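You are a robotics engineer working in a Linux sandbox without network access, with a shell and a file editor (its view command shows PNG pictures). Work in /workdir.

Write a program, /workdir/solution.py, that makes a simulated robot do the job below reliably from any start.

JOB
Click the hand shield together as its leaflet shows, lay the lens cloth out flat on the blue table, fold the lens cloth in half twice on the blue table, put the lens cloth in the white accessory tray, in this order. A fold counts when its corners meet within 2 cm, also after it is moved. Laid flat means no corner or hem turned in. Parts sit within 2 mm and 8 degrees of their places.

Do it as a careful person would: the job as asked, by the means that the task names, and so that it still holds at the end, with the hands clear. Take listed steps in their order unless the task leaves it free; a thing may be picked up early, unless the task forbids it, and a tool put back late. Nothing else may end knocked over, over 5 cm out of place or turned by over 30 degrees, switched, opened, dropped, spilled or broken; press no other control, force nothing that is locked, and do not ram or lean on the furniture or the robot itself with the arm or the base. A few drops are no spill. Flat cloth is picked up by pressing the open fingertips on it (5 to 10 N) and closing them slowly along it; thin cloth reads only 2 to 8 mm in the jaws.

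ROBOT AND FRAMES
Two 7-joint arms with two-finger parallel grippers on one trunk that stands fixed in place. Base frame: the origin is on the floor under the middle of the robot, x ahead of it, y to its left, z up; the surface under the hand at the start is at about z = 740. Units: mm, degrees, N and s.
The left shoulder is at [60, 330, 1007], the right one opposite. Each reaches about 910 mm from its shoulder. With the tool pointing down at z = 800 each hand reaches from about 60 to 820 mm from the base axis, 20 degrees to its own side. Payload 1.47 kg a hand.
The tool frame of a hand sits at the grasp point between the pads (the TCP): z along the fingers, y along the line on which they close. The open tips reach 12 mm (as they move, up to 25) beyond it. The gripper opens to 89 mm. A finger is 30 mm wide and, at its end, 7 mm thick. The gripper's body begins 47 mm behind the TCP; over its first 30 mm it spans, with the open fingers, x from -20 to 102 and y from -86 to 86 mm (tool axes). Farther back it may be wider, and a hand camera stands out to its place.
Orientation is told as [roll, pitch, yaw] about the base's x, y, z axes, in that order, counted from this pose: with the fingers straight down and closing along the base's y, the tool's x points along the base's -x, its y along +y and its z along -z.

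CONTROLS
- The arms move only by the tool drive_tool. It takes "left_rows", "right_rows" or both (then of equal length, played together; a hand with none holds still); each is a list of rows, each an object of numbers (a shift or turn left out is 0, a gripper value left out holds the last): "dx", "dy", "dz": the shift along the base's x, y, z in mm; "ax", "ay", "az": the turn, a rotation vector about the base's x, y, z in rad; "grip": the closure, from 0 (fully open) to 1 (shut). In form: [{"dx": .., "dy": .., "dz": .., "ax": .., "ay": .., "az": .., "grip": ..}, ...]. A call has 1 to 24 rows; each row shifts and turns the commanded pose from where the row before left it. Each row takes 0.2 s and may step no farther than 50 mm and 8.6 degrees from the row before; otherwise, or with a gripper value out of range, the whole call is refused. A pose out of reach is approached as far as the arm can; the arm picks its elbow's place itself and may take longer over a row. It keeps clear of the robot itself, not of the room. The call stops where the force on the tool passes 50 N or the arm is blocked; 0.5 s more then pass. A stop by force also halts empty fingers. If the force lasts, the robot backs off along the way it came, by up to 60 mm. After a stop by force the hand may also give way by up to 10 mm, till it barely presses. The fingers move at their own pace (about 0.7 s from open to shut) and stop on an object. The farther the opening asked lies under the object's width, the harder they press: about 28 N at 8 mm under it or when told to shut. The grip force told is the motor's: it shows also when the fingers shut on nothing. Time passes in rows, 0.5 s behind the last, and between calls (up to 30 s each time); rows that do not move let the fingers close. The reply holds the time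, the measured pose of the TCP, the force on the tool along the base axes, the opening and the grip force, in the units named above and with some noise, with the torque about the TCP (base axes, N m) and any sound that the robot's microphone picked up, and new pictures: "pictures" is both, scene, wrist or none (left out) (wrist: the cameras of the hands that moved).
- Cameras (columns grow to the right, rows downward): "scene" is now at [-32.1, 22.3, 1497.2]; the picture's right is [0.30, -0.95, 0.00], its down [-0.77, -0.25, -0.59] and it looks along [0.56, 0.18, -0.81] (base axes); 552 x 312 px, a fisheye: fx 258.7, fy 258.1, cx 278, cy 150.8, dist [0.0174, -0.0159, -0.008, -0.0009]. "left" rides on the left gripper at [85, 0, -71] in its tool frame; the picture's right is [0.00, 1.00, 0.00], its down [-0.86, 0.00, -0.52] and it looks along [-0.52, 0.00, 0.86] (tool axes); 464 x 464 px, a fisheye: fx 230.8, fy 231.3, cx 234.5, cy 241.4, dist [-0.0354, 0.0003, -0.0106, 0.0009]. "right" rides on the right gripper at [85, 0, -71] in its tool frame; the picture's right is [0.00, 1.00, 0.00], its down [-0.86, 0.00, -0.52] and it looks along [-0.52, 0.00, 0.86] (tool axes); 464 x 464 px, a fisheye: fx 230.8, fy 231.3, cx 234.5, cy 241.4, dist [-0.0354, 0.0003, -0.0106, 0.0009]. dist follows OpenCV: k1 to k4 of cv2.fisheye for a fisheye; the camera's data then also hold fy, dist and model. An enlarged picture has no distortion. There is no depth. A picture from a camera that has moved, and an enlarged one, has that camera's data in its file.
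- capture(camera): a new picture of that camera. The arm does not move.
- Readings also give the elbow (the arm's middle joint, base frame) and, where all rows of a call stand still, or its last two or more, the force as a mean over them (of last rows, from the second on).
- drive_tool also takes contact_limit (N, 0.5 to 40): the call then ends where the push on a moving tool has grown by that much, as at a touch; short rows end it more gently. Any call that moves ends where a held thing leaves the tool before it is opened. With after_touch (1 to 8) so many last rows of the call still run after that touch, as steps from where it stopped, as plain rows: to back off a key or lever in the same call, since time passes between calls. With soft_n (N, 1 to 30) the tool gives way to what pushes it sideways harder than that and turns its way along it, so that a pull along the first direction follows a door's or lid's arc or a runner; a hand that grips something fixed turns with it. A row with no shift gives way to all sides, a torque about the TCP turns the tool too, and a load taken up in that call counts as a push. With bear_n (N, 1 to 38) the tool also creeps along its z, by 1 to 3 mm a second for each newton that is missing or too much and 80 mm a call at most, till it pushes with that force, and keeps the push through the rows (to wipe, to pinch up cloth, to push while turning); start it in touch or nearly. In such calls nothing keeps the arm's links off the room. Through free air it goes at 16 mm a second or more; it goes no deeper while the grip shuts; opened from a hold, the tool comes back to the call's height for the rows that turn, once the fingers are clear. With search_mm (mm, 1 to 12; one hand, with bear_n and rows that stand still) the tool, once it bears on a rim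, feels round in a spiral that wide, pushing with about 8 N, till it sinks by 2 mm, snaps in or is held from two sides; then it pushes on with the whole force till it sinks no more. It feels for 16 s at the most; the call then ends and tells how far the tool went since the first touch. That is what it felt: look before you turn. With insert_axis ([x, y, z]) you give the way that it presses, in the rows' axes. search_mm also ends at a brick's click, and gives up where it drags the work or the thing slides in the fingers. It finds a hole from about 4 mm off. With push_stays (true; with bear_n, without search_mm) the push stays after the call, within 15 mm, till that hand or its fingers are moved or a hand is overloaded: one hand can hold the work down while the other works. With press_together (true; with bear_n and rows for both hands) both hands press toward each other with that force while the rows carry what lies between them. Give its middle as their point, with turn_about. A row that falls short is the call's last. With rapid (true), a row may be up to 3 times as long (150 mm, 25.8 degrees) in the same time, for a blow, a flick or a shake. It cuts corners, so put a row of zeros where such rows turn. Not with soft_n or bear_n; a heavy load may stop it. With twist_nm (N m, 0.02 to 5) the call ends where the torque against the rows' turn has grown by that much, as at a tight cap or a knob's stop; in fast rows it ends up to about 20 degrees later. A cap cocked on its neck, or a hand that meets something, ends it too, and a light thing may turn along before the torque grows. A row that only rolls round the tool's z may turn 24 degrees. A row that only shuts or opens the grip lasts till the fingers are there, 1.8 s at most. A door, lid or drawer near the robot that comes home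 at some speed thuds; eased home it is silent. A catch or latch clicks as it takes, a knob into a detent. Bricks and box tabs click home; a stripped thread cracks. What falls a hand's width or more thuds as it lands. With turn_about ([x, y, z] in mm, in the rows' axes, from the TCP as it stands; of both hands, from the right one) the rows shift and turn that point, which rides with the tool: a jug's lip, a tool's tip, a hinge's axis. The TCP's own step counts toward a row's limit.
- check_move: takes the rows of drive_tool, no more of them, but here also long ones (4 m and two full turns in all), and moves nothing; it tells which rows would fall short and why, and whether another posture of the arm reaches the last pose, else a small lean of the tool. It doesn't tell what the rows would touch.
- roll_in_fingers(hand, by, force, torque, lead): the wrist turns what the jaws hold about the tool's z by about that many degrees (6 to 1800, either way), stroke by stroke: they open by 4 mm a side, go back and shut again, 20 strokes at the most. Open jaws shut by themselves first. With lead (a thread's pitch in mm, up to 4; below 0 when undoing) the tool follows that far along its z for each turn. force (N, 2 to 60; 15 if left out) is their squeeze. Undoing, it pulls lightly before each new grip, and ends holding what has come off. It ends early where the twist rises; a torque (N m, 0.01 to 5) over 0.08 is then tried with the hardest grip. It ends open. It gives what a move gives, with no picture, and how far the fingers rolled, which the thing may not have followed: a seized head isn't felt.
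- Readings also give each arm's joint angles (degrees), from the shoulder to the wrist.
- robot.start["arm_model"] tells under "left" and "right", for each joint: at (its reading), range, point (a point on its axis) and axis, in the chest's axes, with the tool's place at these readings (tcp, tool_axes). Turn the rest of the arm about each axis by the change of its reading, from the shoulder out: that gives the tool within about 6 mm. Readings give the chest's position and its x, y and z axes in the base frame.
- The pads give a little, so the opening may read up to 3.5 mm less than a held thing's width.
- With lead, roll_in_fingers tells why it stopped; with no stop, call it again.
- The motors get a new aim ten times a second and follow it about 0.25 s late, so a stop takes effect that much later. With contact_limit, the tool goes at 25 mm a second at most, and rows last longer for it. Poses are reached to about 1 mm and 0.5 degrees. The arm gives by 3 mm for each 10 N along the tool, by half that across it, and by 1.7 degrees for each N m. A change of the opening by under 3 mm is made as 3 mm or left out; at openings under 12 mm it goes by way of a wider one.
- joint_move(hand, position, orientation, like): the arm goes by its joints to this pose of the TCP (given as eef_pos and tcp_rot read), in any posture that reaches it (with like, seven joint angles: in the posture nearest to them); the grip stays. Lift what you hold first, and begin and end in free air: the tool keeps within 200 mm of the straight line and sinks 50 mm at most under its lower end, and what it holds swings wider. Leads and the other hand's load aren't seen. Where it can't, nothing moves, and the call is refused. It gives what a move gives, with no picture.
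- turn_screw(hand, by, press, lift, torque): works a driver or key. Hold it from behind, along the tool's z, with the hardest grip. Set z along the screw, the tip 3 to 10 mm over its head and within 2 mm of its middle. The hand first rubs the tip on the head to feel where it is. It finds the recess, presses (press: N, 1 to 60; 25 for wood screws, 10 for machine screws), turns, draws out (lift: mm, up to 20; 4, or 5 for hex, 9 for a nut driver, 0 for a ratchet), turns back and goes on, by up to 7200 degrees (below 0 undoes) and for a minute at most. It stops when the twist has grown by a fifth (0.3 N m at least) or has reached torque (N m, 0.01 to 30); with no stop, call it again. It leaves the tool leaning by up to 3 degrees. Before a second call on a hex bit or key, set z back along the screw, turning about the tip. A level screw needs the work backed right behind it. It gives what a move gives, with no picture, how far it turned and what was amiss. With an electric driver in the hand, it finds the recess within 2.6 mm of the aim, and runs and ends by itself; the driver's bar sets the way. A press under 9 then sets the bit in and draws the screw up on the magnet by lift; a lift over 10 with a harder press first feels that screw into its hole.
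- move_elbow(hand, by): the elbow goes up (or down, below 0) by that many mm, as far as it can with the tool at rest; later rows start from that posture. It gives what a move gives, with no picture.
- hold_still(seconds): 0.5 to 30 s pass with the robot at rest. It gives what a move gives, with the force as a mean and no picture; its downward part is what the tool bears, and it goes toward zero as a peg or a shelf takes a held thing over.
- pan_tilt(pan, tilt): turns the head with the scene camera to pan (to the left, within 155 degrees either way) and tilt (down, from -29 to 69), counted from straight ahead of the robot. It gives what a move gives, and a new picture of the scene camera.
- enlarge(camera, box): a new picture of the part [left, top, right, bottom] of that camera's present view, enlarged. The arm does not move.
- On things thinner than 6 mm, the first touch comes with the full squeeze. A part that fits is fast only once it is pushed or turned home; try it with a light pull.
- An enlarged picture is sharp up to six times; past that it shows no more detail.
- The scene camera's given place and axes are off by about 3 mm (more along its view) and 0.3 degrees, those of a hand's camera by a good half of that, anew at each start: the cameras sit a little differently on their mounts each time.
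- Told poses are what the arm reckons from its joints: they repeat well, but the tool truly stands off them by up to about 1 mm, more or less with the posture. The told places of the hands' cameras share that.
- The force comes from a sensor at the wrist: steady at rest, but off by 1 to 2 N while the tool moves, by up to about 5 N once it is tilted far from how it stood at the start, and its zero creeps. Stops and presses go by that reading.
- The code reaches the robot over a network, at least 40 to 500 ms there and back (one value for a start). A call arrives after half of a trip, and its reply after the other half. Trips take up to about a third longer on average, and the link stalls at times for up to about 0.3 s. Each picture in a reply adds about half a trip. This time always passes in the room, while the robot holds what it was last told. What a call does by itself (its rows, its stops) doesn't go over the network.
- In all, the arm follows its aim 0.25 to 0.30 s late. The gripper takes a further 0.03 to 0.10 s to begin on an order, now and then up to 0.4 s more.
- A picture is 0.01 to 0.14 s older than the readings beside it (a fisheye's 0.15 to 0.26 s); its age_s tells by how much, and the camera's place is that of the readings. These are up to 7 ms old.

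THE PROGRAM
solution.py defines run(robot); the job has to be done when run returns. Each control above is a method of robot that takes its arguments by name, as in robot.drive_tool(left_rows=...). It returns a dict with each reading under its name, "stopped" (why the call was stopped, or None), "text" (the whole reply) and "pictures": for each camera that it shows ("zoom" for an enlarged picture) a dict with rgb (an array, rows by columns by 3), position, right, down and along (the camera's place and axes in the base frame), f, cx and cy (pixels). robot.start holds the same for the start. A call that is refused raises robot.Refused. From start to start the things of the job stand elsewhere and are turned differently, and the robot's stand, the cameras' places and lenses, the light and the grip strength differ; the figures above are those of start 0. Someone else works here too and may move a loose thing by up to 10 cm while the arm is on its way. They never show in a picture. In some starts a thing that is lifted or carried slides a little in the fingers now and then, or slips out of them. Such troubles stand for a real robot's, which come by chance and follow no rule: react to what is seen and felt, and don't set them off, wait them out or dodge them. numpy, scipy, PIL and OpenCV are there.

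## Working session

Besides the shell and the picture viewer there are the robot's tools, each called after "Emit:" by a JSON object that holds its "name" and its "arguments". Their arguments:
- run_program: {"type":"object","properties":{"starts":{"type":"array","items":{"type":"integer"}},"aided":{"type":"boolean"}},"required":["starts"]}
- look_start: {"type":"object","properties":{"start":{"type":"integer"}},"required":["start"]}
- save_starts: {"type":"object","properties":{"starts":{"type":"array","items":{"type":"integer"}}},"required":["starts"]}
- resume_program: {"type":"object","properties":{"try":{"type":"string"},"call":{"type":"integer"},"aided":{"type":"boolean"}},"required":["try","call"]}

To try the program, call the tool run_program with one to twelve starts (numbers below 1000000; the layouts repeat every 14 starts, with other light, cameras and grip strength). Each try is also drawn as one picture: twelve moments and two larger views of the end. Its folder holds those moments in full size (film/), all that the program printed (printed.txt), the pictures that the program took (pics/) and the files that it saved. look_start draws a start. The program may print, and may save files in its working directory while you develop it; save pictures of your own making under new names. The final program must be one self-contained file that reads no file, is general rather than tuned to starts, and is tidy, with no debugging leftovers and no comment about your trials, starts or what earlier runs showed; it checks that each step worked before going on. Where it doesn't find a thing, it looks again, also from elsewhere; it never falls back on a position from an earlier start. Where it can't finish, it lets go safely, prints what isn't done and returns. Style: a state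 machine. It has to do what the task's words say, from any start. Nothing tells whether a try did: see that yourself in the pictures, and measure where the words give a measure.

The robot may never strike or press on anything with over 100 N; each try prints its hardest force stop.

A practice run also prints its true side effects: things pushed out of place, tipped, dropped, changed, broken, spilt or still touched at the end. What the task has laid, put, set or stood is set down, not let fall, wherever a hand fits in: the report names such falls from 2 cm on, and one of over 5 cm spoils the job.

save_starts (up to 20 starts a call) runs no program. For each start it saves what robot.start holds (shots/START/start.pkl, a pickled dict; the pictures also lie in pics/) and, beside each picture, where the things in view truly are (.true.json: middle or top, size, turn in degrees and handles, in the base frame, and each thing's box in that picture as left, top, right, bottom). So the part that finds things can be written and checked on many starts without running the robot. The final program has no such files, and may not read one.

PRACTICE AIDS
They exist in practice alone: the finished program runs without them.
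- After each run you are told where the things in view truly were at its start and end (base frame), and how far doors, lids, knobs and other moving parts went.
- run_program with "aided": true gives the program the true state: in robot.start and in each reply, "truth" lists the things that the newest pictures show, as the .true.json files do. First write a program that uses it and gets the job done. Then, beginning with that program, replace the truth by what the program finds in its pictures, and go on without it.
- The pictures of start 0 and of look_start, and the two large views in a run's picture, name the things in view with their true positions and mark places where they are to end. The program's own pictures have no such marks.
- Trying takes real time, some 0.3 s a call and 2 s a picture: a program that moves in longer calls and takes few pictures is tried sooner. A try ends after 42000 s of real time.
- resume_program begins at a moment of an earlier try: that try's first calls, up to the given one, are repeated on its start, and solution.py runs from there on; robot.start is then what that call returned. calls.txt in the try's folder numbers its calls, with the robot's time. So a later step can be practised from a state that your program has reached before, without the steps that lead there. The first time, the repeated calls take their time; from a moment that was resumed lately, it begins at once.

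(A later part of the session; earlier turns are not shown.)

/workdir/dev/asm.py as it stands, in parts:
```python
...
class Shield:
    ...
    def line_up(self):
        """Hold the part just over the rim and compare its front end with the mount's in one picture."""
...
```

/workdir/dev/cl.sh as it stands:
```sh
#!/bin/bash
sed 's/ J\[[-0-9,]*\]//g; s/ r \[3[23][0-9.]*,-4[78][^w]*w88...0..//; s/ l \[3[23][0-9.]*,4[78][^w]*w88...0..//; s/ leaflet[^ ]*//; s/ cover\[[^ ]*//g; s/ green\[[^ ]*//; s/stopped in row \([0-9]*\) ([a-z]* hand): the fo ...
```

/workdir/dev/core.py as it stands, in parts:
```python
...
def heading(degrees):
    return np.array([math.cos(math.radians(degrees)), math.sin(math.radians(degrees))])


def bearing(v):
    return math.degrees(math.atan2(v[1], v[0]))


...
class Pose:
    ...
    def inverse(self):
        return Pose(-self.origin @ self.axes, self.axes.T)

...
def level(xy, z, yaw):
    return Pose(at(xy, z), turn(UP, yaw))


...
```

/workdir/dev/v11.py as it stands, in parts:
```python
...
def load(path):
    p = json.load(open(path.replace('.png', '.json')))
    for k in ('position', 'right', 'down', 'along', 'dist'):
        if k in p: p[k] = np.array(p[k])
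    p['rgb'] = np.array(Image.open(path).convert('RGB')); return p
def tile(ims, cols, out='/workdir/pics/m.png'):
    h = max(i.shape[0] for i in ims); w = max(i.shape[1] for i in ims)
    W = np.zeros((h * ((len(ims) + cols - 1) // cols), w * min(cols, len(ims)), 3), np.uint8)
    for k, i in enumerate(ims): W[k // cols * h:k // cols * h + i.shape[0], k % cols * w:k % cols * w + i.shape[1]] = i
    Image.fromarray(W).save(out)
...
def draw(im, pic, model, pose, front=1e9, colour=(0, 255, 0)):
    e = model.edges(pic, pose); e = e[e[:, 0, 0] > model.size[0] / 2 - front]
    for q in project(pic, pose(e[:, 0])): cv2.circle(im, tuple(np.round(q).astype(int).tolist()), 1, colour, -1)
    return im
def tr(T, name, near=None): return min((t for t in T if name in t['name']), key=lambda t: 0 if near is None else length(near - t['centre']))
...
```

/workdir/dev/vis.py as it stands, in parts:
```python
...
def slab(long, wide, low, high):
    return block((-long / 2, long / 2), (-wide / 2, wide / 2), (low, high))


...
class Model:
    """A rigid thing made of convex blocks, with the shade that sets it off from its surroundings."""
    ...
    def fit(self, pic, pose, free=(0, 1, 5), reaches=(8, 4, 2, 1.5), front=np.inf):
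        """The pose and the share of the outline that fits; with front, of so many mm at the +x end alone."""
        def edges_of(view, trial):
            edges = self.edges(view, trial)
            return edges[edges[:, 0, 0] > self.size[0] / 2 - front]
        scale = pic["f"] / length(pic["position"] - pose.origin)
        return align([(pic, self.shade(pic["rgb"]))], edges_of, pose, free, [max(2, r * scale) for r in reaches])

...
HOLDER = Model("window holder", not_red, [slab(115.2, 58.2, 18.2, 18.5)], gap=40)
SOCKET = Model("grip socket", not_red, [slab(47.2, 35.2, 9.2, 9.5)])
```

```bash
cd /workdir/dev; W=230 ./cl.sh 029_start42 | sed -n '/locate black/,$p' | head -40; echo; W=230 ./cl.sh 029_start52 | sed -n '/locate black/,$p' | head -60
```

```text
    locate black grip [342.1 224.8 735.8] yaw 75.7 tilt 6.9 share 0.77
    locate black grip [592.3 -22.6 765.1] yaw 177.8 tilt 28.0 share 0.59
    locate black grip [393.2  26.6 820.8] yaw -120.5 tilt 22.0 share 0.79
    locate black grip [609.3 206.8 763.6] yaw -85.9 tilt 72.3 share 0.57
t160.6 l [357.7,81.8,869.9] [0.1,0.1,59.5] F[0.3,-0.2,0.1] w62.7/0.2  
  pic 020_find glass[603,207,774]y89t0 shield[346,214,762]y180t104 shield[556,208,766]y-90t0
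    locate black grip [360.7   4.1 774.4] yaw 92.2 tilt 13.4 share 0.50
t165.1 l [357.8,82.2,910.0] [0.0,0.1,59.6] F[0.4,-0.1,0.1] w62.7/0.0  
t169.8 l [276.4,133.6,909.6] [0.2,0.0,-104.2] F[0.1,-0.1,0.4] w62.7/0.1  
t171.2 l [276.1,133.6,870.4] [-0.3,0.2,-104.3] F[0.0,-0.2,0.5] w62.7/0.0  
  pic 021_find glass[603,207,774]y89t0 shield[346,214,762]y180t104 shield[556,208,766]y-90t0
    locate black grip [346.3 214.8 759. ] yaw 75.6 tilt 96.9 share 0.81
== STAND_GRIP_UP
t177.6 l [329.8,479.8,1020.7] [0.0,0.2,180.0] F[0.2,-0.5,0.3] w62.7/0.0  
t181.9 l [329.7,479.6,1020.5] [0.0,0.2,180.0] F[0.3,-0.2,0.5] w62.7/0.0 r [354.5,248.5,823.8] [-0.2,0.1,-104.3] F[-0.2,0.4,-0.6] w64.1/0.1  
t184.8 r [355.1,248.9,772.8] [-0.2,0.0,-104.3] F[-0.4,0.1,-0.5] w64.1/0.1  
t186.1 r [355.3,249.0,773.3] [-0.2,0.1,-104.3] F[-0.3,0.4,0.4] w46.8/27.6  
!! the black grip is not in the fingers
t188.0 l [329.7,480.1,843.2] [-0.3,-0.1,-180.0] F[0.4,-0.4,0.3] w74.8/0.1 r [354.9,248.4,773.2] [-0.1,0.0,-104.4] F[-0.9,-0.4,0.1] w46.8/27.8  
t192.6 l [329.7,479.6,842.6] [-0.3,0.0,180.0] F[0.3,-0.2,0.3] w74.8/0.1 r [329.4,-480.9,1020.0] [-0.2,0.0,-180.0] F[0.3,0.5,-1.0] w46.8/28.0  
== SURVEY
t193.7 l [329.5,479.9,909.8] [-0.4,0.2,180.0] F[-0.1,-0.2,-0.1] w74.8/0.0 r [329.4,-481.2,1019.9] [-0.2,0.0,-179.9] F[0.1,0.6,-1.1] w46.8/28.8  
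t195.7 l [395.4,190.2,1028.1] [-0.4,8.2,-179.8] F[0.0,-0.5,0.1] w74.8/0.0 r [329.3,-481.4,1020.0] [-0.2,0.0,-180.0] F[0.1,0.7,-1.0] w46.8/27.8  
t197.0 l [394.4,190.7,1027.6] [0.5,8.0,179.8] F[0.4,-0.5,0.1] w70.0/0.0 r [329.5,-481.1,1020.0] [-0.2,0.0,-179.9] F[0.2,0.6,-0.7] w46.8/28.0  
  pic 022_survey glass[603,207,774]y89t0 shield[293,-481,1009]y104t104 shield[556,208,766]y-90t0
    locate window holder [600.  207.4 770.1] yaw 87.0 tilt 15.4 share 0.94
    locate window holder [583.5 187.7 802.9] yaw 97.5 tilt 22.1 share 0.47
    locate window holder [509.  179.  824.4] yaw 122.2 tilt 52.2 share 0.29
    locate window holder [500.8 248.1 748.6] yaw 89.5 tilt 26.8 share 0.49
t200.1 l [383.2,276.3,871.2] [0.4,-0.2,176.8] F[0.1,-0.4,0.3] w70.0/0.0  
  pic 023_sits glass[603,207,774]y89t0 shield[293,-481,1009]y104t104 shield[556,208,766]y-90t0
    fit black grip [462.8 216.7 753. ] yaw -0.3 moved [-3.19  0.5   0.  ] [0.  0.  2.7] share 0.26
== FIND_PART
    locate black grip [597.2 205.8 786.1] yaw 85.5 tilt 19.7 share 0.81
    locate black grip [450.3 481.5 717.8] yaw -88.9 tilt 86.1 share 0.57
    locate black grip [583.3 256.7 805.2] yaw -95.7 tilt 113.2 share 0.47
    locate black grip [514.  206.7 810.5] yaw 3.8 tilt 42.0 share 0.67
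t217.1 l [536.5,121.4,869.8] [0.4,-0.2,-94.8] F[0.0,-0.3,0.1] w70.0/0.0 r [329.5,-481.2,1019.8] [-0.2,0.0,-180.0] F[0.0,0.6,-0.7] w46.8/27.8  
  pic 024_find glass[603,207,774]y89t0 shield[293,-481,1009]y104t104 shield[556,208,766]y-90t0
    locate black grip [599.2 194.1 779.9] yaw 89.4 tilt 18.1 share 0.69

    locate black grip [371.9 260.9 758. ] yaw -105.8 tilt 91.6 share 0.99
    locate black grip [631.9 204.1 776.2] yaw -83.6 tilt 98.8 share 0.60
    locate black grip [369.3 -32.  790.3] yaw -102.9 tilt 31.6 share 0.82
    locate black grip [591.1 -13.9 783.6] yaw 178.9 tilt 24.4 share 0.69
t143.8 l [339.0,338.1,869.0] [-0.1,0.0,74.4] F[0.3,-0.5,0.1] w62.9/0.0  
  pic 020_find glass[603,206,774]y90t0 shield[374,258,764]y23t90 shield[556,207,766]y-90t0
    locate black grip [375.2 257.4 764. ] yaw -105.9 tilt 90.0 share 0.87
== STAND_GRIP_UP
t150.4 l [328.8,480.2,1018.5] [-0.1,-0.3,-179.9] F[0.1,-0.5,-0.1] w62.9/0.1  
t154.8 r [382.8,281.8,822.5] [0.4,-0.1,-106.0] F[-0.1,-0.1,0.0] w64.1/0.1  
t157.4 r [382.9,281.6,776.6] [0.4,-0.1,-105.9] F[-0.1,-0.3,0.1] w64.1/0.1  
t158.8 r [382.9,281.6,776.7] [0.3,-0.1,-106.0] F[-0.2,-0.4,0.2] w42.5/27.8  
t160.6 r [383.0,281.5,866.3] [0.4,-0.1,-105.9] F[-0.2,-0.1,-0.6] w42.5/28.0  
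t161.5 l [328.7,480.0,1018.5] [-0.1,-0.3,-179.9] F[0.1,-0.5,-0.1] w62.9/0.1 r [383.0,281.7,910.4] [0.4,0.0,-106.0] F[-0.1,-0.2,0.5] w42.5/27.9  
t166.0 r [403.9,34.2,963.3] [44.8,0.1,25.1] F[-1.1,-1.1,-0.9] w42.5/27.7  
t168.0 r [403.6,34.1,964.1] [45.4,-0.3,25.1] F[-0.8,-0.9,-0.9] w42.5/28.1  
t170.6 l [432.8,113.3,1003.1] [44.9,0.0,-155.2] F[0.8,0.0,-0.3] w49.9/0.0 r [404.2,33.6,965.0] [45.4,-0.3,25.1] F[-1.1,-1.0,-0.9] w42.5/27.6  
t173.2 l [445.8,84.3,972.1] [44.9,0.0,-155.2] F[1.2,-0.3,-0.4] w49.9/0.0 r [404.1,33.9,965.1] [45.4,-0.3,25.1] F[-1.0,-1.2,-0.7] w42.5/27.5  
t174.6 l [446.0,83.7,972.7] [45.1,-0.1,-155.3] F[1.2,-2.0,2.0] w28.1/28.6 r [403.5,34.7,963.9] [45.3,0.0,25.0] F[-1.5,0.5,-3.4] w42.5/27.8  
t176.2 l [446.1,84.7,971.1] [44.9,0.0,-155.1] F[1.0,-0.1,-0.5] w28.1/27.6 r [430.4,-23.0,1028.3] [45.3,0.0,24.9] F[-1.1,-0.7,-0.4] w72.0/0.0  
t181.0 l [446.1,84.5,971.2] [44.9,0.0,-155.2] F[0.8,-0.3,-0.7] w28.1/28.0 r [330.0,-479.3,1020.9] [0.1,0.0,180.0] F[-0.4,0.0,-0.2] w72.0/0.0  
t181.8  
t182.5  
t185.1 l [386.9,173.3,910.2] [0.2,0.1,89.4] F[0.2,-0.4,-0.3] w28.1/27.8 r [330.2,-479.0,1020.9] [0.1,0.0,180.0] F[-0.4,-0.4,-0.1] w72.0/0.0  
t186.4 l [387.2,173.1,844.9] [-0.1,-0.2,89.4] F[0.3,-0.8,-0.6] w28.1/28.1  
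t187.2 l [386.5,172.9,813.3] [-0.2,-0.2,89.5] F[0.6,-0.5,-0.4] w28.1/27.9  
t188.9 l [386.9,172.9,797.4] [-0.1,-0.2,89.4] F[0.4,0.1,0.0] w28.1/27.9 TOUCH5
t190.1 l [386.8,173.0,842.3] [-0.2,-0.1,89.5] F[0.2,-0.1,-0.4] w40.1/0.1 r [330.2,-479.2,1020.8] [0.1,-0.1,179.9] F[-0.3,-0.2,-0.1] w72.0/0.0  
== SURVEY
t193.3 l [395.6,189.4,1027.5] [0.2,8.2,179.9] F[0.5,-0.4,-0.5] w70.1/0.0  
  pic 021_survey glass[603,206,774]y90t0 shield[387,206,771]y180t0 shield[556,207,766]y-90t0
    locate window holder [599.4 205.8 773.2] yaw 85.9 tilt 16.0 share 0.94
    locate window holder [598.6 181.3 775.3] yaw 88.0 tilt 12.0 share 0.42
    locate window holder [500.3 168.8 747.1] yaw 89.9 tilt 26.9 share 0.49
    locate window holder [585.  265.7 804.3] yaw 85.1 tilt 16.1 share 0.31
t195.8 l [417.0,221.4,851.1] [0.0,0.3,175.8] F[0.1,-0.5,-0.3] w70.1/0.0  
  pic 022_measure_mount glass[603,206,774]y90t0 shield[387,206,771]y180t0 shield[556,207,766]y-90t0
    fit grip socket [503.1 206.8 753. ] yaw -0.7 moved [ 1.81 -8.35  0.  ] [0.  0.  3.5] share 1.00
== FIND_PART
    locate black grip [386.8 207.  771. ] yaw -90.6 tilt 0.0 share 1.00
    locate black grip [601.3 197.6 772.9] yaw -90.9 tilt 7.7 share 0.72
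    locate black grip [510.6 459.2 716.6] yaw -161.6 tilt 30.2 share 0.63
    locate black grip [585.2 254.2 799. ] yaw -96.9 tilt 110.1 share 0.42
t211.8 l [327.7,291.8,869.9] [-0.4,0.2,89.4] F[0.6,-0.4,-0.3] w70.1/0.1  
  pic 023_find glass[603,206,774]y90t0 shield[387,206,771]y180t0 shield[556,207,766]y-90t0
    locate black grip [387.7 206.2 771. ] yaw -90.2 tilt 0.0 share 0.94
== PICK_PART
t216.4 l [387.3,171.0,841.6] [-0.1,0.1,89.5] F[0.3,-0.3,-0.4] w49.9/0.0 r [330.0,-479.5,1020.9] [0.1,0.0,179.9] F[-0.3,-0.3,0.1] w72.0/0.1  
t218.8 l [387.9,171.3,797.3] [-0.1,0.1,89.5] F[0.6,-0.4,-0.3] w49.9/0.1 r [330.1,-479.1,1020.8] [0.1,0.0,180.0] F[-0.2,-0.3,0.1] w72.0/0.1  
t220.0 l [388.0,171.3,797.4] [-0.1,0.1,89.5] F[1.0,-0.7,-0.5] w28.1/27.8  
== LINE_UP
t221.0 l [388.0,171.8,845.7] [-0.2,0.1,89.5] F[0.6,-0.3,-0.5] w28.1/27.2  
t224.2 l [538.7,206.1,844.7] [-0.1,0.3,179.1] F[0.6,-0.5,-0.7] w28.1/28.4  
  pic 024_size_up glass[603,206,774]y90t0 shield[503,207,818]y-91t0 shield[556,207,766]y-90t0
    fit black grip [502.4 206.7 797.6] yaw -0.9 moved [-1.6  -0.08  0.13] [0. 0. 0.] share 0.79
t225.3 l [505.1,207.5,825.4] [-0.1,0.2,179.2] F[0.6,-0.4,-1.2] w28.1/27.7  
t226.3 l [505.3,206.8,815.4] [-0.1,0.1,179.2] F[0.2,-0.5,-0.9] w28.1/28.3  
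t227.3 l [505.1,207.0,815.1] [-0.1,0.1,179.2] F[0.3,-0.4,-0.9] w28.1/27.3  
  pic 025_line_up glass[603,206,774]y90t0 shield[470,208,789]y-91t0 shield[556,207,766]y-90t0
    fit grip socket [506.6 206.7 753. ] yaw -0.7 moved [ 3.52 -0.12  0.  ] [0. 0. 0.] share 0.79
```

```bash
cd /workdir/dev; cat v11.py; cat t5.py t6.py; ls ../runs/029_start42/*.pkl | xargs -n1 basename | tr '\n' ' '
```

```text
import sys, glob, pickle, json; sys.path.insert(0, '/workdir')
import solution as S; S.log = lambda *a: None
from solution import *
from PIL import Image
np.set_printoptions(suppress=True, precision=2, linewidth=200)
def load(path):
    p = json.load(open(path.replace('.png', '.json')))
    for k in ('position', 'right', 'down', 'along', 'dist'):
        if k in p: p[k] = np.array(p[k])
    p['rgb'] = np.array(Image.open(path).convert('RGB')); return p
def tile(ims, cols, out='/workdir/pics/m.png'):
    h = max(i.shape[0] for i in ims); w = max(i.shape[1] for i in ims)
    W = np.zeros((h * ((len(ims) + cols - 1) // cols), w * min(cols, len(ims)), 3), np.uint8)
    for k, i in enumerate(ims): W[k // cols * h:k // cols * h + i.shape[0], k % cols * w:k % cols * w + i.shape[1]] = i
    Image.fromarray(W).save(out)
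def eye_of(run, left):
    z = sorted(glob.glob(run + '/pics/*_zoom.png'))[:4]; z = z[:2] if left else z[2:]
    class A: opening = 88.8; name = ''; eye = None
    class R:
        capture = lambda c: None
        enlarge = lambda c, b: load(z.pop(0))
    A.rig = R; calibrate(A); return A.eye
def draw(im, pic, model, pose, front=1e9, colour=(0, 255, 0)):
    e = model.edges(pic, pose); e = e[e[:, 0, 0] > model.size[0] / 2 - front]
    for q in project(pic, pose(e[:, 0])): cv2.circle(im, tuple(np.round(q).astype(int).tolist()), 1, colour, -1)
    return im
def tr(T, name, near=None): return min((t for t in T if name in t['name']), key=lambda t: 0 if near is None else length(near - t['centre']))
if __name__ == '__main__':
  ims = []
  for run in sorted(glob.glob('/workdir/runs/025_start*')):
    eye = eye_of(run, int(run[-2:]) % 14 in (0, 2, 3, 6, 9, 10)); print(run, eye - CAMERA_IN_TOOL)
    for f in sorted(glob.glob(run + '/p_*.pkl')):
        pic, P, R, w, T = pickle.load(open(f, 'rb')); pic['position'] = P + R @ eye; hand = Pose(P, R); tag = f.split('/')[-1][2:-4]
        if tag[:3] in ('002', '003'):
            m, t = (HOLDER, np.array(tr(T, 'hand sh')['centre']) + [46, 0, -13]) if tag[:3] == '002' else (CLEAR, np.array(tr(T, 'cover', pic['position'])['centre']) - UP)
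            p, s = m.fit(pic, level(t, t[2], 90)); print('  ', tag, p.origin - t, round(p.yaw, 2), round(s, 2))
        if 'size_up' in tag or 'line_up' in tag:
            t = tr(T, 'glass', P); m = CLEAR if 'cover' in t['name'] else FILTER; g = hand @ PARTS[0].hold
            p, s = m.fit(pic, g, (0, 1, 2, 4), (8, 4, 2, 1.5, 1)); d = g.inverse() @ p
            print('  ', tag, m.name[:5], 'fit', d.origin, np.degrees(rotvec(d.axes))[1].round(1), round(s, 2), 'true', g.inverse()(t['centre']) - 1.5 * UP)
            if 'line_up' in tag:
                c = np.array(tr(T, 'hand sh')['centre']); h, s = HOLDER.fit(pic, level(c[:2] + [46, 0], 753, g.yaw), (0, 1), (4, 2, 1, .7), front=10); print('      holder', h.origin - c - [46, 0, -13], s)
                ims.append(draw(draw(pic['rgb'].copy(), pic, m, p), pic, HOLDER, h, 10, (255, 255, 0)))
  tile(ims, 4)
from v11 import *
# geometry check of the tilted entry
for part in (PARTS[0],PARTS[3],PARTS[4]):
    place=level([600,208],753,-90 if part.mount is HOLDER else 0)@part.seat
    inside = part.mount.size[:2] - 7
    low = np.sign((place.origin - [60,330,1007]) @ place.axes)[:2] * [part.snaps, 1]
    corner = Pose(at(low * inside / 2, 0) - at(part.seat.origin, 0)); slope = np.degrees(5 * low / inside)
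    moved = place.nudged([-1.5 * low[0], -1.5 * low[1], part.rim -3.5, 0, 0, 0])
    P=moved @ corner.nudged([0, 0, 0, -slope[1], slope[0], 0]) @ corner.inverse()
    print(part.model.name, low, slope); print(P(np.array([[a*inside[0]/2-part.seat.origin[0],b*inside[1]/2,0] for a in (-1,1) for b in (-1,1)])))
import time
for run,tags in (('028_start44',['016_size_up']),('028_start52',None),('028_start53',None),('028_start46',None),('028_start42',None)):
    for f in sorted(glob.glob('/workdir/runs/'+run+'/p_*size_up.pkl')):
        pic,P,R,w,T=pickle.load(open(f,'rb')); t=tr(T,'retainer')
        if t['centre'][2]<790: continue
        g=Pose(P,R)@PARTS[3].hold; p,s=RETAINER.fit(pic,g,(0,1,2,4),(8,4,2,1.5,1)); d=g.inverse()@p
        print(run[-2:],d.origin,np.degrees(rotvec(d.axes)).round(1),round(s,2),'true',g.inverse()(t['centre'])-6*UP,t['tilt'])
for run in ('028_start49','028_start46','028_start53','026_start46','027_start49'):
    for f in sorted(glob.glob('/workdir/runs/'+run+'/p_*find.pkl')):
        pic,P,R,w,T=pickle.load(open(f,'rb'))
        t=min((t for t in T if 'glass' in t['name']),key=lambda t:length((pic['position']-t['centre'])[:2]))
        m=RETAINER if 'ret' in t['name'] else CLEAR if 'clear' in t['name'] else FILTER
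        t0=time.time(); p,s=m.locate(pic,level(np.array(t['centre'])+[3,3,0],750 if m is RETAINER else 758,t['yaw']+2))
        print(run,f[-12:-9],m.name[:6],t['centre'],t['tilt'],'err',p(m.size*UP/2)-t['centre'],'tilt %.1f s %.2f  %.1fs'%(p.tilt,s,time.time()-t0))
from v11 import *
o=[]
for f in sorted(glob.glob('/workdir/runs/02[678]*/p_*find.pkl')):
        pic,P,R,w,T=pickle.load(open(f,'rb'))
        t=min((t for t in T if 'glass' in t['name']),key=lambda t:length((pic['position']-t['centre'])[:2]))
        if 'ret' in t['name']: continue
        p,s=CLEAR.locate(pic,level(np.array(t['centre'])+[3,3,0],758,t['yaw']+2))
        e=CLEAR.edges(pic,p); r,g,b=colours(pic,p(e[:,0]-1.5*e[:,2]))
        o.append('%s%d:%.2f%s'%(t['name'][0],t['centre'][2]-700,np.percentile((b - np.maximum(r, 0.8 * g)) / (b + 20), 25),'G' if is_green(pic,p) else ''))
print(*sorted(o))
p_001_survey.pkl p_002_measure_mount.pkl p_003_find.pkl p_004_size_up.pkl p_005_line_up.pkl p_006_measure_mount.pkl p_007_find.pkl p_008_size_up.pkl p_009_line_up.pkl p_010_measure_mount.pkl p_011_find.pkl p_012_size_up.pkl p_013_line_up.pkl p_014_measure_mount.pkl p_015_find.pkl p_016_size_up.pkl p_017_line_up.pkl p_018_measure_mount.pkl p_019_measure_mount.pkl p_020_find.pkl p_021_find.pkl p_022_survey.pkl p_023_sits.pkl p_024_find.pkl p_025_survey.pkl p_026_sits.pkl p_027_find.pkl p_028_survey.pkl p_029_sits.pkl p_030_find.pkl p_031_survey.pkl p_032_sits.pkl p_033_find.pkl p_034_survey.pkl p_035_sits.pkl p_036_find.pkl p_037_survey.pkl p_038_sits.pkl p_039_find.pkl 
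```

```bash
cd /workdir/dev; for s in 44 46 52 53; do echo $s; W=200 ./cl.sh 029_start$s | sed -n '/fit grip socket/,$p' | grep -v locate | sed 's/ [lr] \[3[23][0-9.]*,-*4[78][^w]*w[0-9./]*//' | sed -n '/LINE_UP/,$p' | head -22; done
cat > t7.py <<'E'
from v11 import *
ims=[]
for s in (44,46,52,53):
    for f in sorted(glob.glob(f'/workdir/runs/029_start{s}/p_*line_up.pkl')):
        pic,P,R,w,T=pickle.load(open(f,'rb'))
        if w>35: continue
        c=np.array(tr(T,'hand sh')['centre']); g=level(c[:2]+[-54,0],753,0)
        p,sh=SOCKET.fit(pic,g,(0,1),(4,2,1,.7),front=10); print(s,p.origin-g.origin,sh,pic['rgb'].shape)
        ims.append(draw(draw(pic['rgb'].copy(),pic,SOCKET,g,10),pic,SOCKET,p,10,(255,255,0)))
tile(ims,3)
E
python3 t7.py
```

```text
44
== LINE_UP
t189.8 l [384.5,239.1,844.5] [0.1,0.1,-90.8] F[-0.4,-0.3,-0.1] w28.1/27.8  
t193.0 l [540.8,208.3,845.3] [0.2,0.1,179.9] F[-0.5,-0.9,0.1] w28.1/28.0  
  pic 025_size_up glass[605,209,774]y90t0 shield[506,209,820]y-90t0 shield[559,209,766]y-90t0
    fit black grip [504.7 208.2 798.8] yaw -0.1 moved [-1.17  0.01  0.57] [0. 0. 0.] share 0.78
t194.2 l [506.3,208.4,824.0] [0.2,0.1,179.9] F[-0.2,-0.6,-0.1] w28.1/27.4  
t195.3 l [506.4,208.3,814.7] [0.1,0.0,179.9] F[-0.6,-0.7,-0.1] w28.1/28.2  
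t196.3 l [506.2,208.3,814.6] [0.1,0.0,179.9] F[-0.6,-0.5,-0.3] w28.1/27.7  
  pic 026_line_up glass[605,209,774]y90t0 shield[472,209,789]y-90t0 shield[559,209,766]y-90t0
    fit grip socket [508.8 208.4 753. ] yaw -0.2 moved [ 3.27 -0.08  0.  ] [0. 0. 0.] share 0.77
    fit black grip [470.3 208.3 768.2] yaw -0.1 moved [ 0.24 -0.    0.  ] [0. 0. 0.] share 0.78
t198.9 l [514.6,201.2,812.7] [-10.0,-6.8,-179.5] F[-2.5,-0.3,5.7] w28.1/27.8  
t200.1 l [514.0,201.3,818.7] [-10.0,-6.9,-179.5] F[-0.7,-0.6,-0.6] w28.1/27.9  
t202.1 l [513.5,200.7,812.4] [-9.9,-6.8,-179.6] F[-1.7,-1.0,4.2] w28.1/27.9  
t203.3 l [513.3,200.9,818.6] [-10.0,-6.9,-179.5] F[-0.7,-0.6,-0.3] w28.1/28.1  
t205.3 l [512.5,201.2,812.5] [-10.1,-6.9,-179.5] F[-2.5,-0.2,4.4] w28.1/27.6  
t206.6 l [512.2,201.5,818.6] [-10.0,-6.9,-179.5] F[-0.5,-0.9,-0.4] w28.1/28.1  
t208.6 l [511.1,201.2,810.1] [-10.1,-6.9,-179.5] F[-1.3,-0.9,-0.3] w28.1/28.0  
t212.0 l [508.3,207.2,806.7] [0.1,0.1,179.8] F[-0.1,-0.8,0.0] w28.1/27.9  
== SEAT_PART
t213.3 l [509.0,207.4,800.3] [0.0,0.1,179.8] F[-0.4,-0.7,0.6] w28.1/27.6 TOUCH3
t215.0 l [508.7,207.0,799.2] [0.2,0.5,179.9] F[-1.2,-0.4,18.9] w28.1/28.1  heard: snap
46
== LINE_UP
t152.7 r [433.7,87.7,842.7] [0.1,-0.2,-90.7] F[0.0,0.1,-0.5] w28.1/28.0  
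t155.9 r [586.8,57.8,843.3] [0.3,-0.1,179.1] F[0.0,0.3,-0.1] w28.1/27.7  
  pic 021_size_up glass[653,58,774]y89t0 shield[553,58,819]y-90t0 shield[606,58,766]y-91t0
    fit black grip [551.7  58.  798.6] yaw -0.9 moved [ 0.02 -0.14  2.21] [0. 0. 0.] share 0.77
t157.3 r [551.8,58.2,821.6] [0.0,-0.2,178.9] F[0.1,0.2,-0.3] w28.1/27.9  
t158.3 r [551.4,57.8,811.6] [0.0,-0.2,178.9] F[-0.4,0.4,-0.1] w28.1/28.2  
t159.3 r [551.7,58.1,811.4] [0.0,-0.2,178.9] F[-0.1,0.2,-0.2] w28.1/27.8  
  pic 022_line_up glass[653,58,774]y89t0 shield[518,59,787]y-91t0 shield[606,58,766]y-91t0
    fit grip socket [556.2  59.  753. ] yaw -1.1 moved [3.45 0.36 0.  ] [0. 0. 0.] share 0.74
    fit black grip [516.6  58.6 766.7] yaw -1.1 moved [0.05 0.   0.  ] [0. 0. 0.] share 0.89
t161.9 r [560.3,65.5,812.3] [10.3,-7.0,178.2] F[-1.2,-0.7,7.0] w28.1/28.7  
t163.1 r [559.2,64.8,815.8] [10.5,-7.3,178.2] F[0.1,0.3,-0.3] w28.1/27.8  
t165.1 r [558.6,65.5,811.6] [10.4,-7.2,178.2] F[-3.1,-1.5,6.7] w28.1/27.7  
t166.3 r [558.9,64.7,816.1] [10.5,-7.3,178.2] F[0.1,0.7,-0.3] w28.1/27.7  
t168.3 r [557.6,65.1,807.5] [10.5,-7.3,178.2] F[-0.5,0.2,0.3] w28.1/27.9  
t171.7 r [554.4,59.0,803.4] [0.2,0.1,178.8] F[0.0,0.3,-0.3] w28.1/27.9  
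== SEAT_PART
t172.9 r [554.4,59.3,799.5] [0.2,0.0,178.7] F[0.6,0.2,0.5] w28.1/27.9 TOUCH2
t174.5 r [554.6,59.3,799.4] [-0.3,0.6,178.8] F[-0.3,0.1,15.1] w28.1/27.7  
t175.9 r [554.6,59.2,799.2] [-0.5,0.7,178.8] F[-1.5,-0.8,25.0] w28.1/28.3  
t177.3 r [554.5,58.9,799.1] [-0.8,1.0,178.9] F[-2.3,-1.7,32.4] w28.1/27.7  
52
== LINE_UP
t221.0 l [388.0,171.8,845.7] [-0.2,0.1,89.5] F[0.6,-0.3,-0.5] w28.1/27.2  
t224.2 l [538.7,206.1,844.7] [-0.1,0.3,179.1] F[0.6,-0.5,-0.7] w28.1/28.4  
  pic 024_size_up glass[603,206,774]y90t0 shield[503,207,818]y-91t0 shield[556,207,766]y-90t0
    fit black grip [502.4 206.7 797.6] yaw -0.9 moved [-1.6  -0.08  0.13] [0. 0. 0.] share 0.79
t225.3 l [505.1,207.5,825.4] [-0.1,0.2,179.2] F[0.6,-0.4,-1.2] w28.1/27.7  
t226.3 l [505.3,206.8,815.4] [-0.1,0.1,179.2] F[0.2,-0.5,-0.9] w28.1/28.3  
t227.3 l [505.1,207.0,815.1] [-0.1,0.1,179.2] F[0.3,-0.4,-0.9] w28.1/27.3  
  pic 025_line_up glass[603,206,774]y90t0 shield[470,208,789]y-91t0 shield[556,207,766]y-90t0
    fit grip socket [506.6 206.7 753. ] yaw -0.7 moved [ 3.52 -0.12  0.  ] [0. 0. 0.] share 0.79
    fit black grip [468.7 207.5 768.2] yaw -0.8 moved [0.15 0.   0.  ] [0. 0. 0.] share 0.89
t229.9 l [513.3,198.9,813.4] [-10.1,-6.6,179.8] F[-1.6,0.3,5.6] w28.1/28.1  
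t231.1 l [513.4,199.6,819.0] [-10.1,-6.7,179.8] F[0.1,-0.6,-0.9] w28.1/27.7  
t233.1 l [512.4,199.5,813.4] [-10.1,-6.6,179.8] F[-1.2,-0.1,5.0] w28.1/28.1  
t234.3 l [512.0,199.9,819.0] [-10.1,-6.7,179.8] F[0.3,-0.6,-1.2] w28.1/27.4  
t236.2 l [511.5,199.1,813.5] [-10.1,-6.6,179.8] F[-1.6,0.1,4.9] w28.1/28.1  
t237.4 l [511.3,199.2,818.9] [-10.1,-6.7,179.8] F[0.3,-0.3,-0.9] w28.1/28.2  
t239.4 l [510.3,198.9,813.1] [-10.1,-6.7,179.8] F[-1.9,-0.1,4.4] w28.1/27.8  
t240.6 l [509.8,199.2,819.4] [-10.1,-6.7,179.8] F[0.4,-0.3,-1.0] w28.1/28.1  
t242.6 l [508.9,200.1,810.9] [-10.1,-6.7,179.8] F[0.6,-0.7,-1.1] w28.1/28.0  
t246.0 l [506.4,205.4,806.7] [-0.2,0.0,179.2] F[0.4,-0.5,-1.2] w28.1/27.6  
== SEAT_PART
53
== LINE_UP
t240.0 r [443.3,-57.3,844.8] [0.1,-0.1,-91.2] F[-0.5,-0.4,-0.7] w28.1/27.7  
t243.6 r [590.5,11.3,844.8] [0.2,-0.2,176.7] F[-0.2,-0.4,-0.7] w28.1/27.8  
  pic 027_size_up glass[656,7,774]y-90t0 shield[555,14,819]y-94t0 shield[610,7,766]y-90t0
    fit black grip [553.9  12.9 798.5] yaw -3.3 moved [-1.44 -0.3   0.58] [0. 0. 0.] share 0.84
t245.4 r [556.7,14.2,824.9] [0.2,-0.2,176.8] F[-0.5,-0.5,-0.5] w28.1/27.2  
t246.6 r [557.0,13.7,813.8] [0.2,-0.2,176.7] F[-0.5,0.2,-0.4] w28.1/27.8  
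t247.8 r [557.0,13.7,814.3] [0.2,-0.2,176.7] F[-0.4,0.1,-0.5] w28.1/27.9  
  pic 028_line_up glass[656,7,774]y-90t0 shield[522,16,789]y-94t0 shield[610,7,766]y-90t0
    fit grip socket [555.6  15.7 753. ] yaw -3.7 moved [1.17 0.64 0.  ] [0. 0. 0.] share 0.23
!! the grip socket is not where it was
== LINE_UP
t249.3 r [556.2,14.3,843.7] [0.3,-0.3,176.8] F[-0.2,-0.6,-1.0] w28.1/27.5  
t250.7 r [588.8,12.8,844.1] [-0.1,0.1,176.2] F[-0.4,-0.3,-0.7] w28.1/28.7  
  pic 029_size_up glass[656,7,774]y-90t0 shield[554,16,819]y-94t1 shield[610,7,766]y-90t0
    fit black grip [557.   13.9 805.5] yaw -3.8 moved [ 3.17 -1.1   8.44] [0. 0. 0.] share 0.70
!! slid
== PUT_BACK
t252.2  
t255.8 r [441.4,-59.3,836.1] [-0.2,-0.2,-91.4] F[-0.3,0.0,-0.6] w28.1/27.7  
t256.9 r [441.5,-58.0,804.6] [0.0,0.0,-91.5] F[-0.3,0.0,-0.7] w28.1/28.4  
t258.4 r [441.6,-58.9,796.6] [0.0,0.0,-91.5] F[-0.6,-0.8,0.3] w28.1/27.7 TOUCH4
44 [ 3.8  -0.68  0.  ] 0.7435897435897436 (464, 464, 3)
46 [-0.16  0.69  0.  ] 0.8717948717948718 (464, 464, 3)
52 [ 0.17 -0.48  0.  ] 0.9230769230769231 (464, 464, 3)
53 [ 3.73 -0.91  0.  ] 0.7948717948717948 (464, 464, 3)
53 [ 3.85 -1.06  0.  ] 0.7948717948717948 (464, 464, 3)
```

View /workdir/pics/m.png

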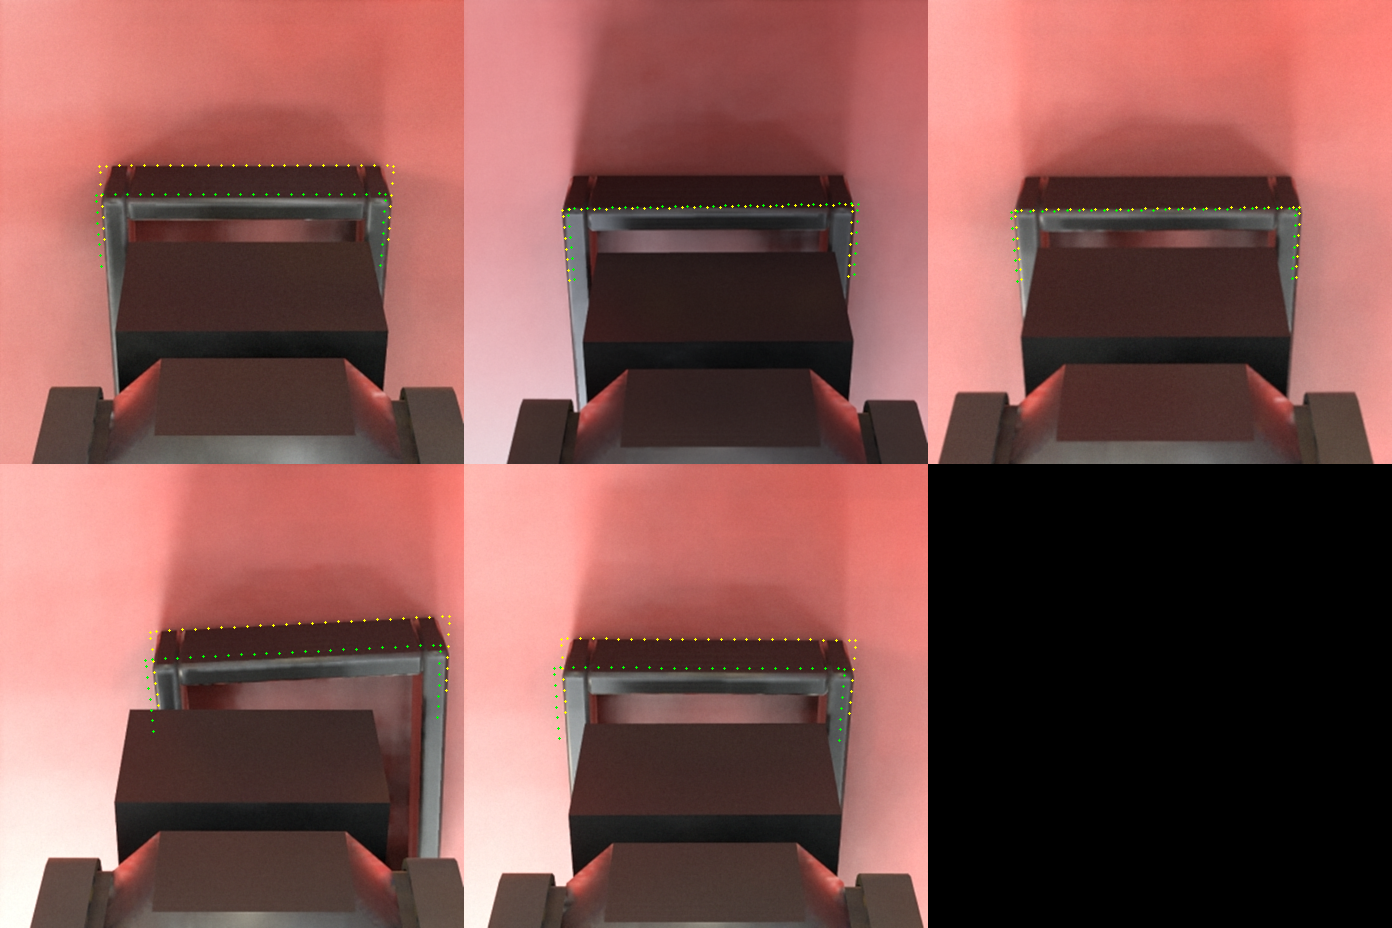

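```bash
cd /workdir/dev; cat > t7.py <<'E'
from v11 import *
ims=[]
S2=Model("s", not_red, [slab(47.2, 35.2, 0, 9.5)]); H2=Model("h", not_red, [slab(115.2, 58.2, 0, 18.5)], gap=40)
import re
for s in (42,44,46,49,52,53):
    for f in sorted(glob.glob(f'/workdir/runs/029_start{s}/p_*line_up.pkl')):
        pic,P,R,w,T=pickle.load(open(f,'rb'))
        t=tr(T,'hand sh'); c=np.array(t['centre']); a=t['yaw']+90
        if w<35: g=level(c[:2]-54*heading(a),753,a); ms=(SOCKET,S2)
        else: g=level(c[:2]+46*heading(a),753,bearing(R[:,0])); ms=(HOLDER,H2)
        o=[]
        for m in ms:
            p,sh=m.fit(pic,g,(0,1),(4,2,1,.7),front=10); o+=[g.inverse()(p.origin)[:2],round(sh,2)]
        print(s,f[-15:-12],ms[0].name,*o)
        if w>35 and len(ims)<6 and f[-15:-12] in('005','017'): ims.append(draw(draw(pic['rgb'].copy(),pic,ms[0],g,10),pic,m,p,10,(255,255,0)))
tile(ims,3)
E
python3 t7.py
```

```text
42 005 window holder [-0.17 -0.27] 0.85 [-0.24 -0.08] 0.28
42 009 window holder [-0.1 -0.2] 0.85 [-0.07  0.16] 0.33
42 013 window holder [0.28 0.76] 0.85 [0.26 0.62] 0.38
42 017 window holder [0.05 0.33] 0.76 [-0.17  0.36] 0.24
44 005 window holder [ 0.37 -0.  ] 0.85 [0.35 0.14] 0.39
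44 007 window holder [0.59 0.74] 0.78 [0.54 0.74] 0.41
44 011 window holder [0.08 0.02] 0.87 [0.12 0.19] 0.39
44 013 window holder [-0.31  0.1 ] 0.85 [-0.24 -0.17] 0.32
44 017 window holder [-0.05  0.57] 0.85 [-0.11  0.73] 0.41
44 021 window holder [-0.26  1.  ] 0.83 [-0.27  0.54] 0.32
44 026 grip socket [ 3.8  -0.68] 0.74 [-0.52 -0.67] 0.88
46 005 window holder [-1.22 -0.22] 0.85 [-1.25 -0.56] 0.36
46 009 window holder [-1.7  -1.09] 0.83 [-1.38 -0.9 ] 0.45
46 013 window holder [-1.06 -1.42] 0.85 [-1.04 -1.12] 0.25
46 017 window holder [-1.04 -1.04] 0.85 [-1.04 -0.9 ] 0.28
46 022 grip socket [-0.2   0.12] 0.85 [-0.24  0.08] 0.92
49 005 window holder [-0.71 -0.43] 0.81 [-0.54 -0.19] 0.68
49 009 window holder [-1.08 -1.36] 0.81 [-0.9  -0.84] 0.61
49 013 window holder [-0.08 -0.51] 0.78 [ 0.15 -1.1 ] 0.54
49 017 window holder [-0.39 -1.96] 0.8 [-0.07 -1.76] 0.42
52 005 window holder [-0.22  0.32] 0.85 [0.03 0.84] 0.22
52 009 window holder [-0.4  0.7] 0.85 [-0.11  1.27] 0.36
52 013 window holder [-0.08  1.12] 0.85 [0.  0.9] 0.25
52 017 window holder [0.36 1.71] 0.81 [0.05 0.99] 0.22
52 025 grip socket [ 0.17 -0.48] 0.92 [ 0.11 -0.45] 0.94
53 005 window holder [-0.86 -0.44] 0.85 [-0.86 -0.25] 0.5
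53 007 window holder [-0.01 -1.51] 0.67 [-0.08 -1.61] 0.67
53 011 window holder [-0.19 -0.65] 0.85 [-0.16 -0.54] 0.66
53 015 window holder [-0.14 -1.04] 0.87 [ 0.24 -1.08] 0.71
53 019 window holder [-0.11 -1.29] 0.81 [ 0.05 -1.24] 0.66
53 028 grip socket [ 3.73 -0.91] 0.79 [-0.76 -0.92] 0.88
53 034 grip socket [ 3.85 -1.06] 0.79 [-0.57 -1.06] 0.92
```

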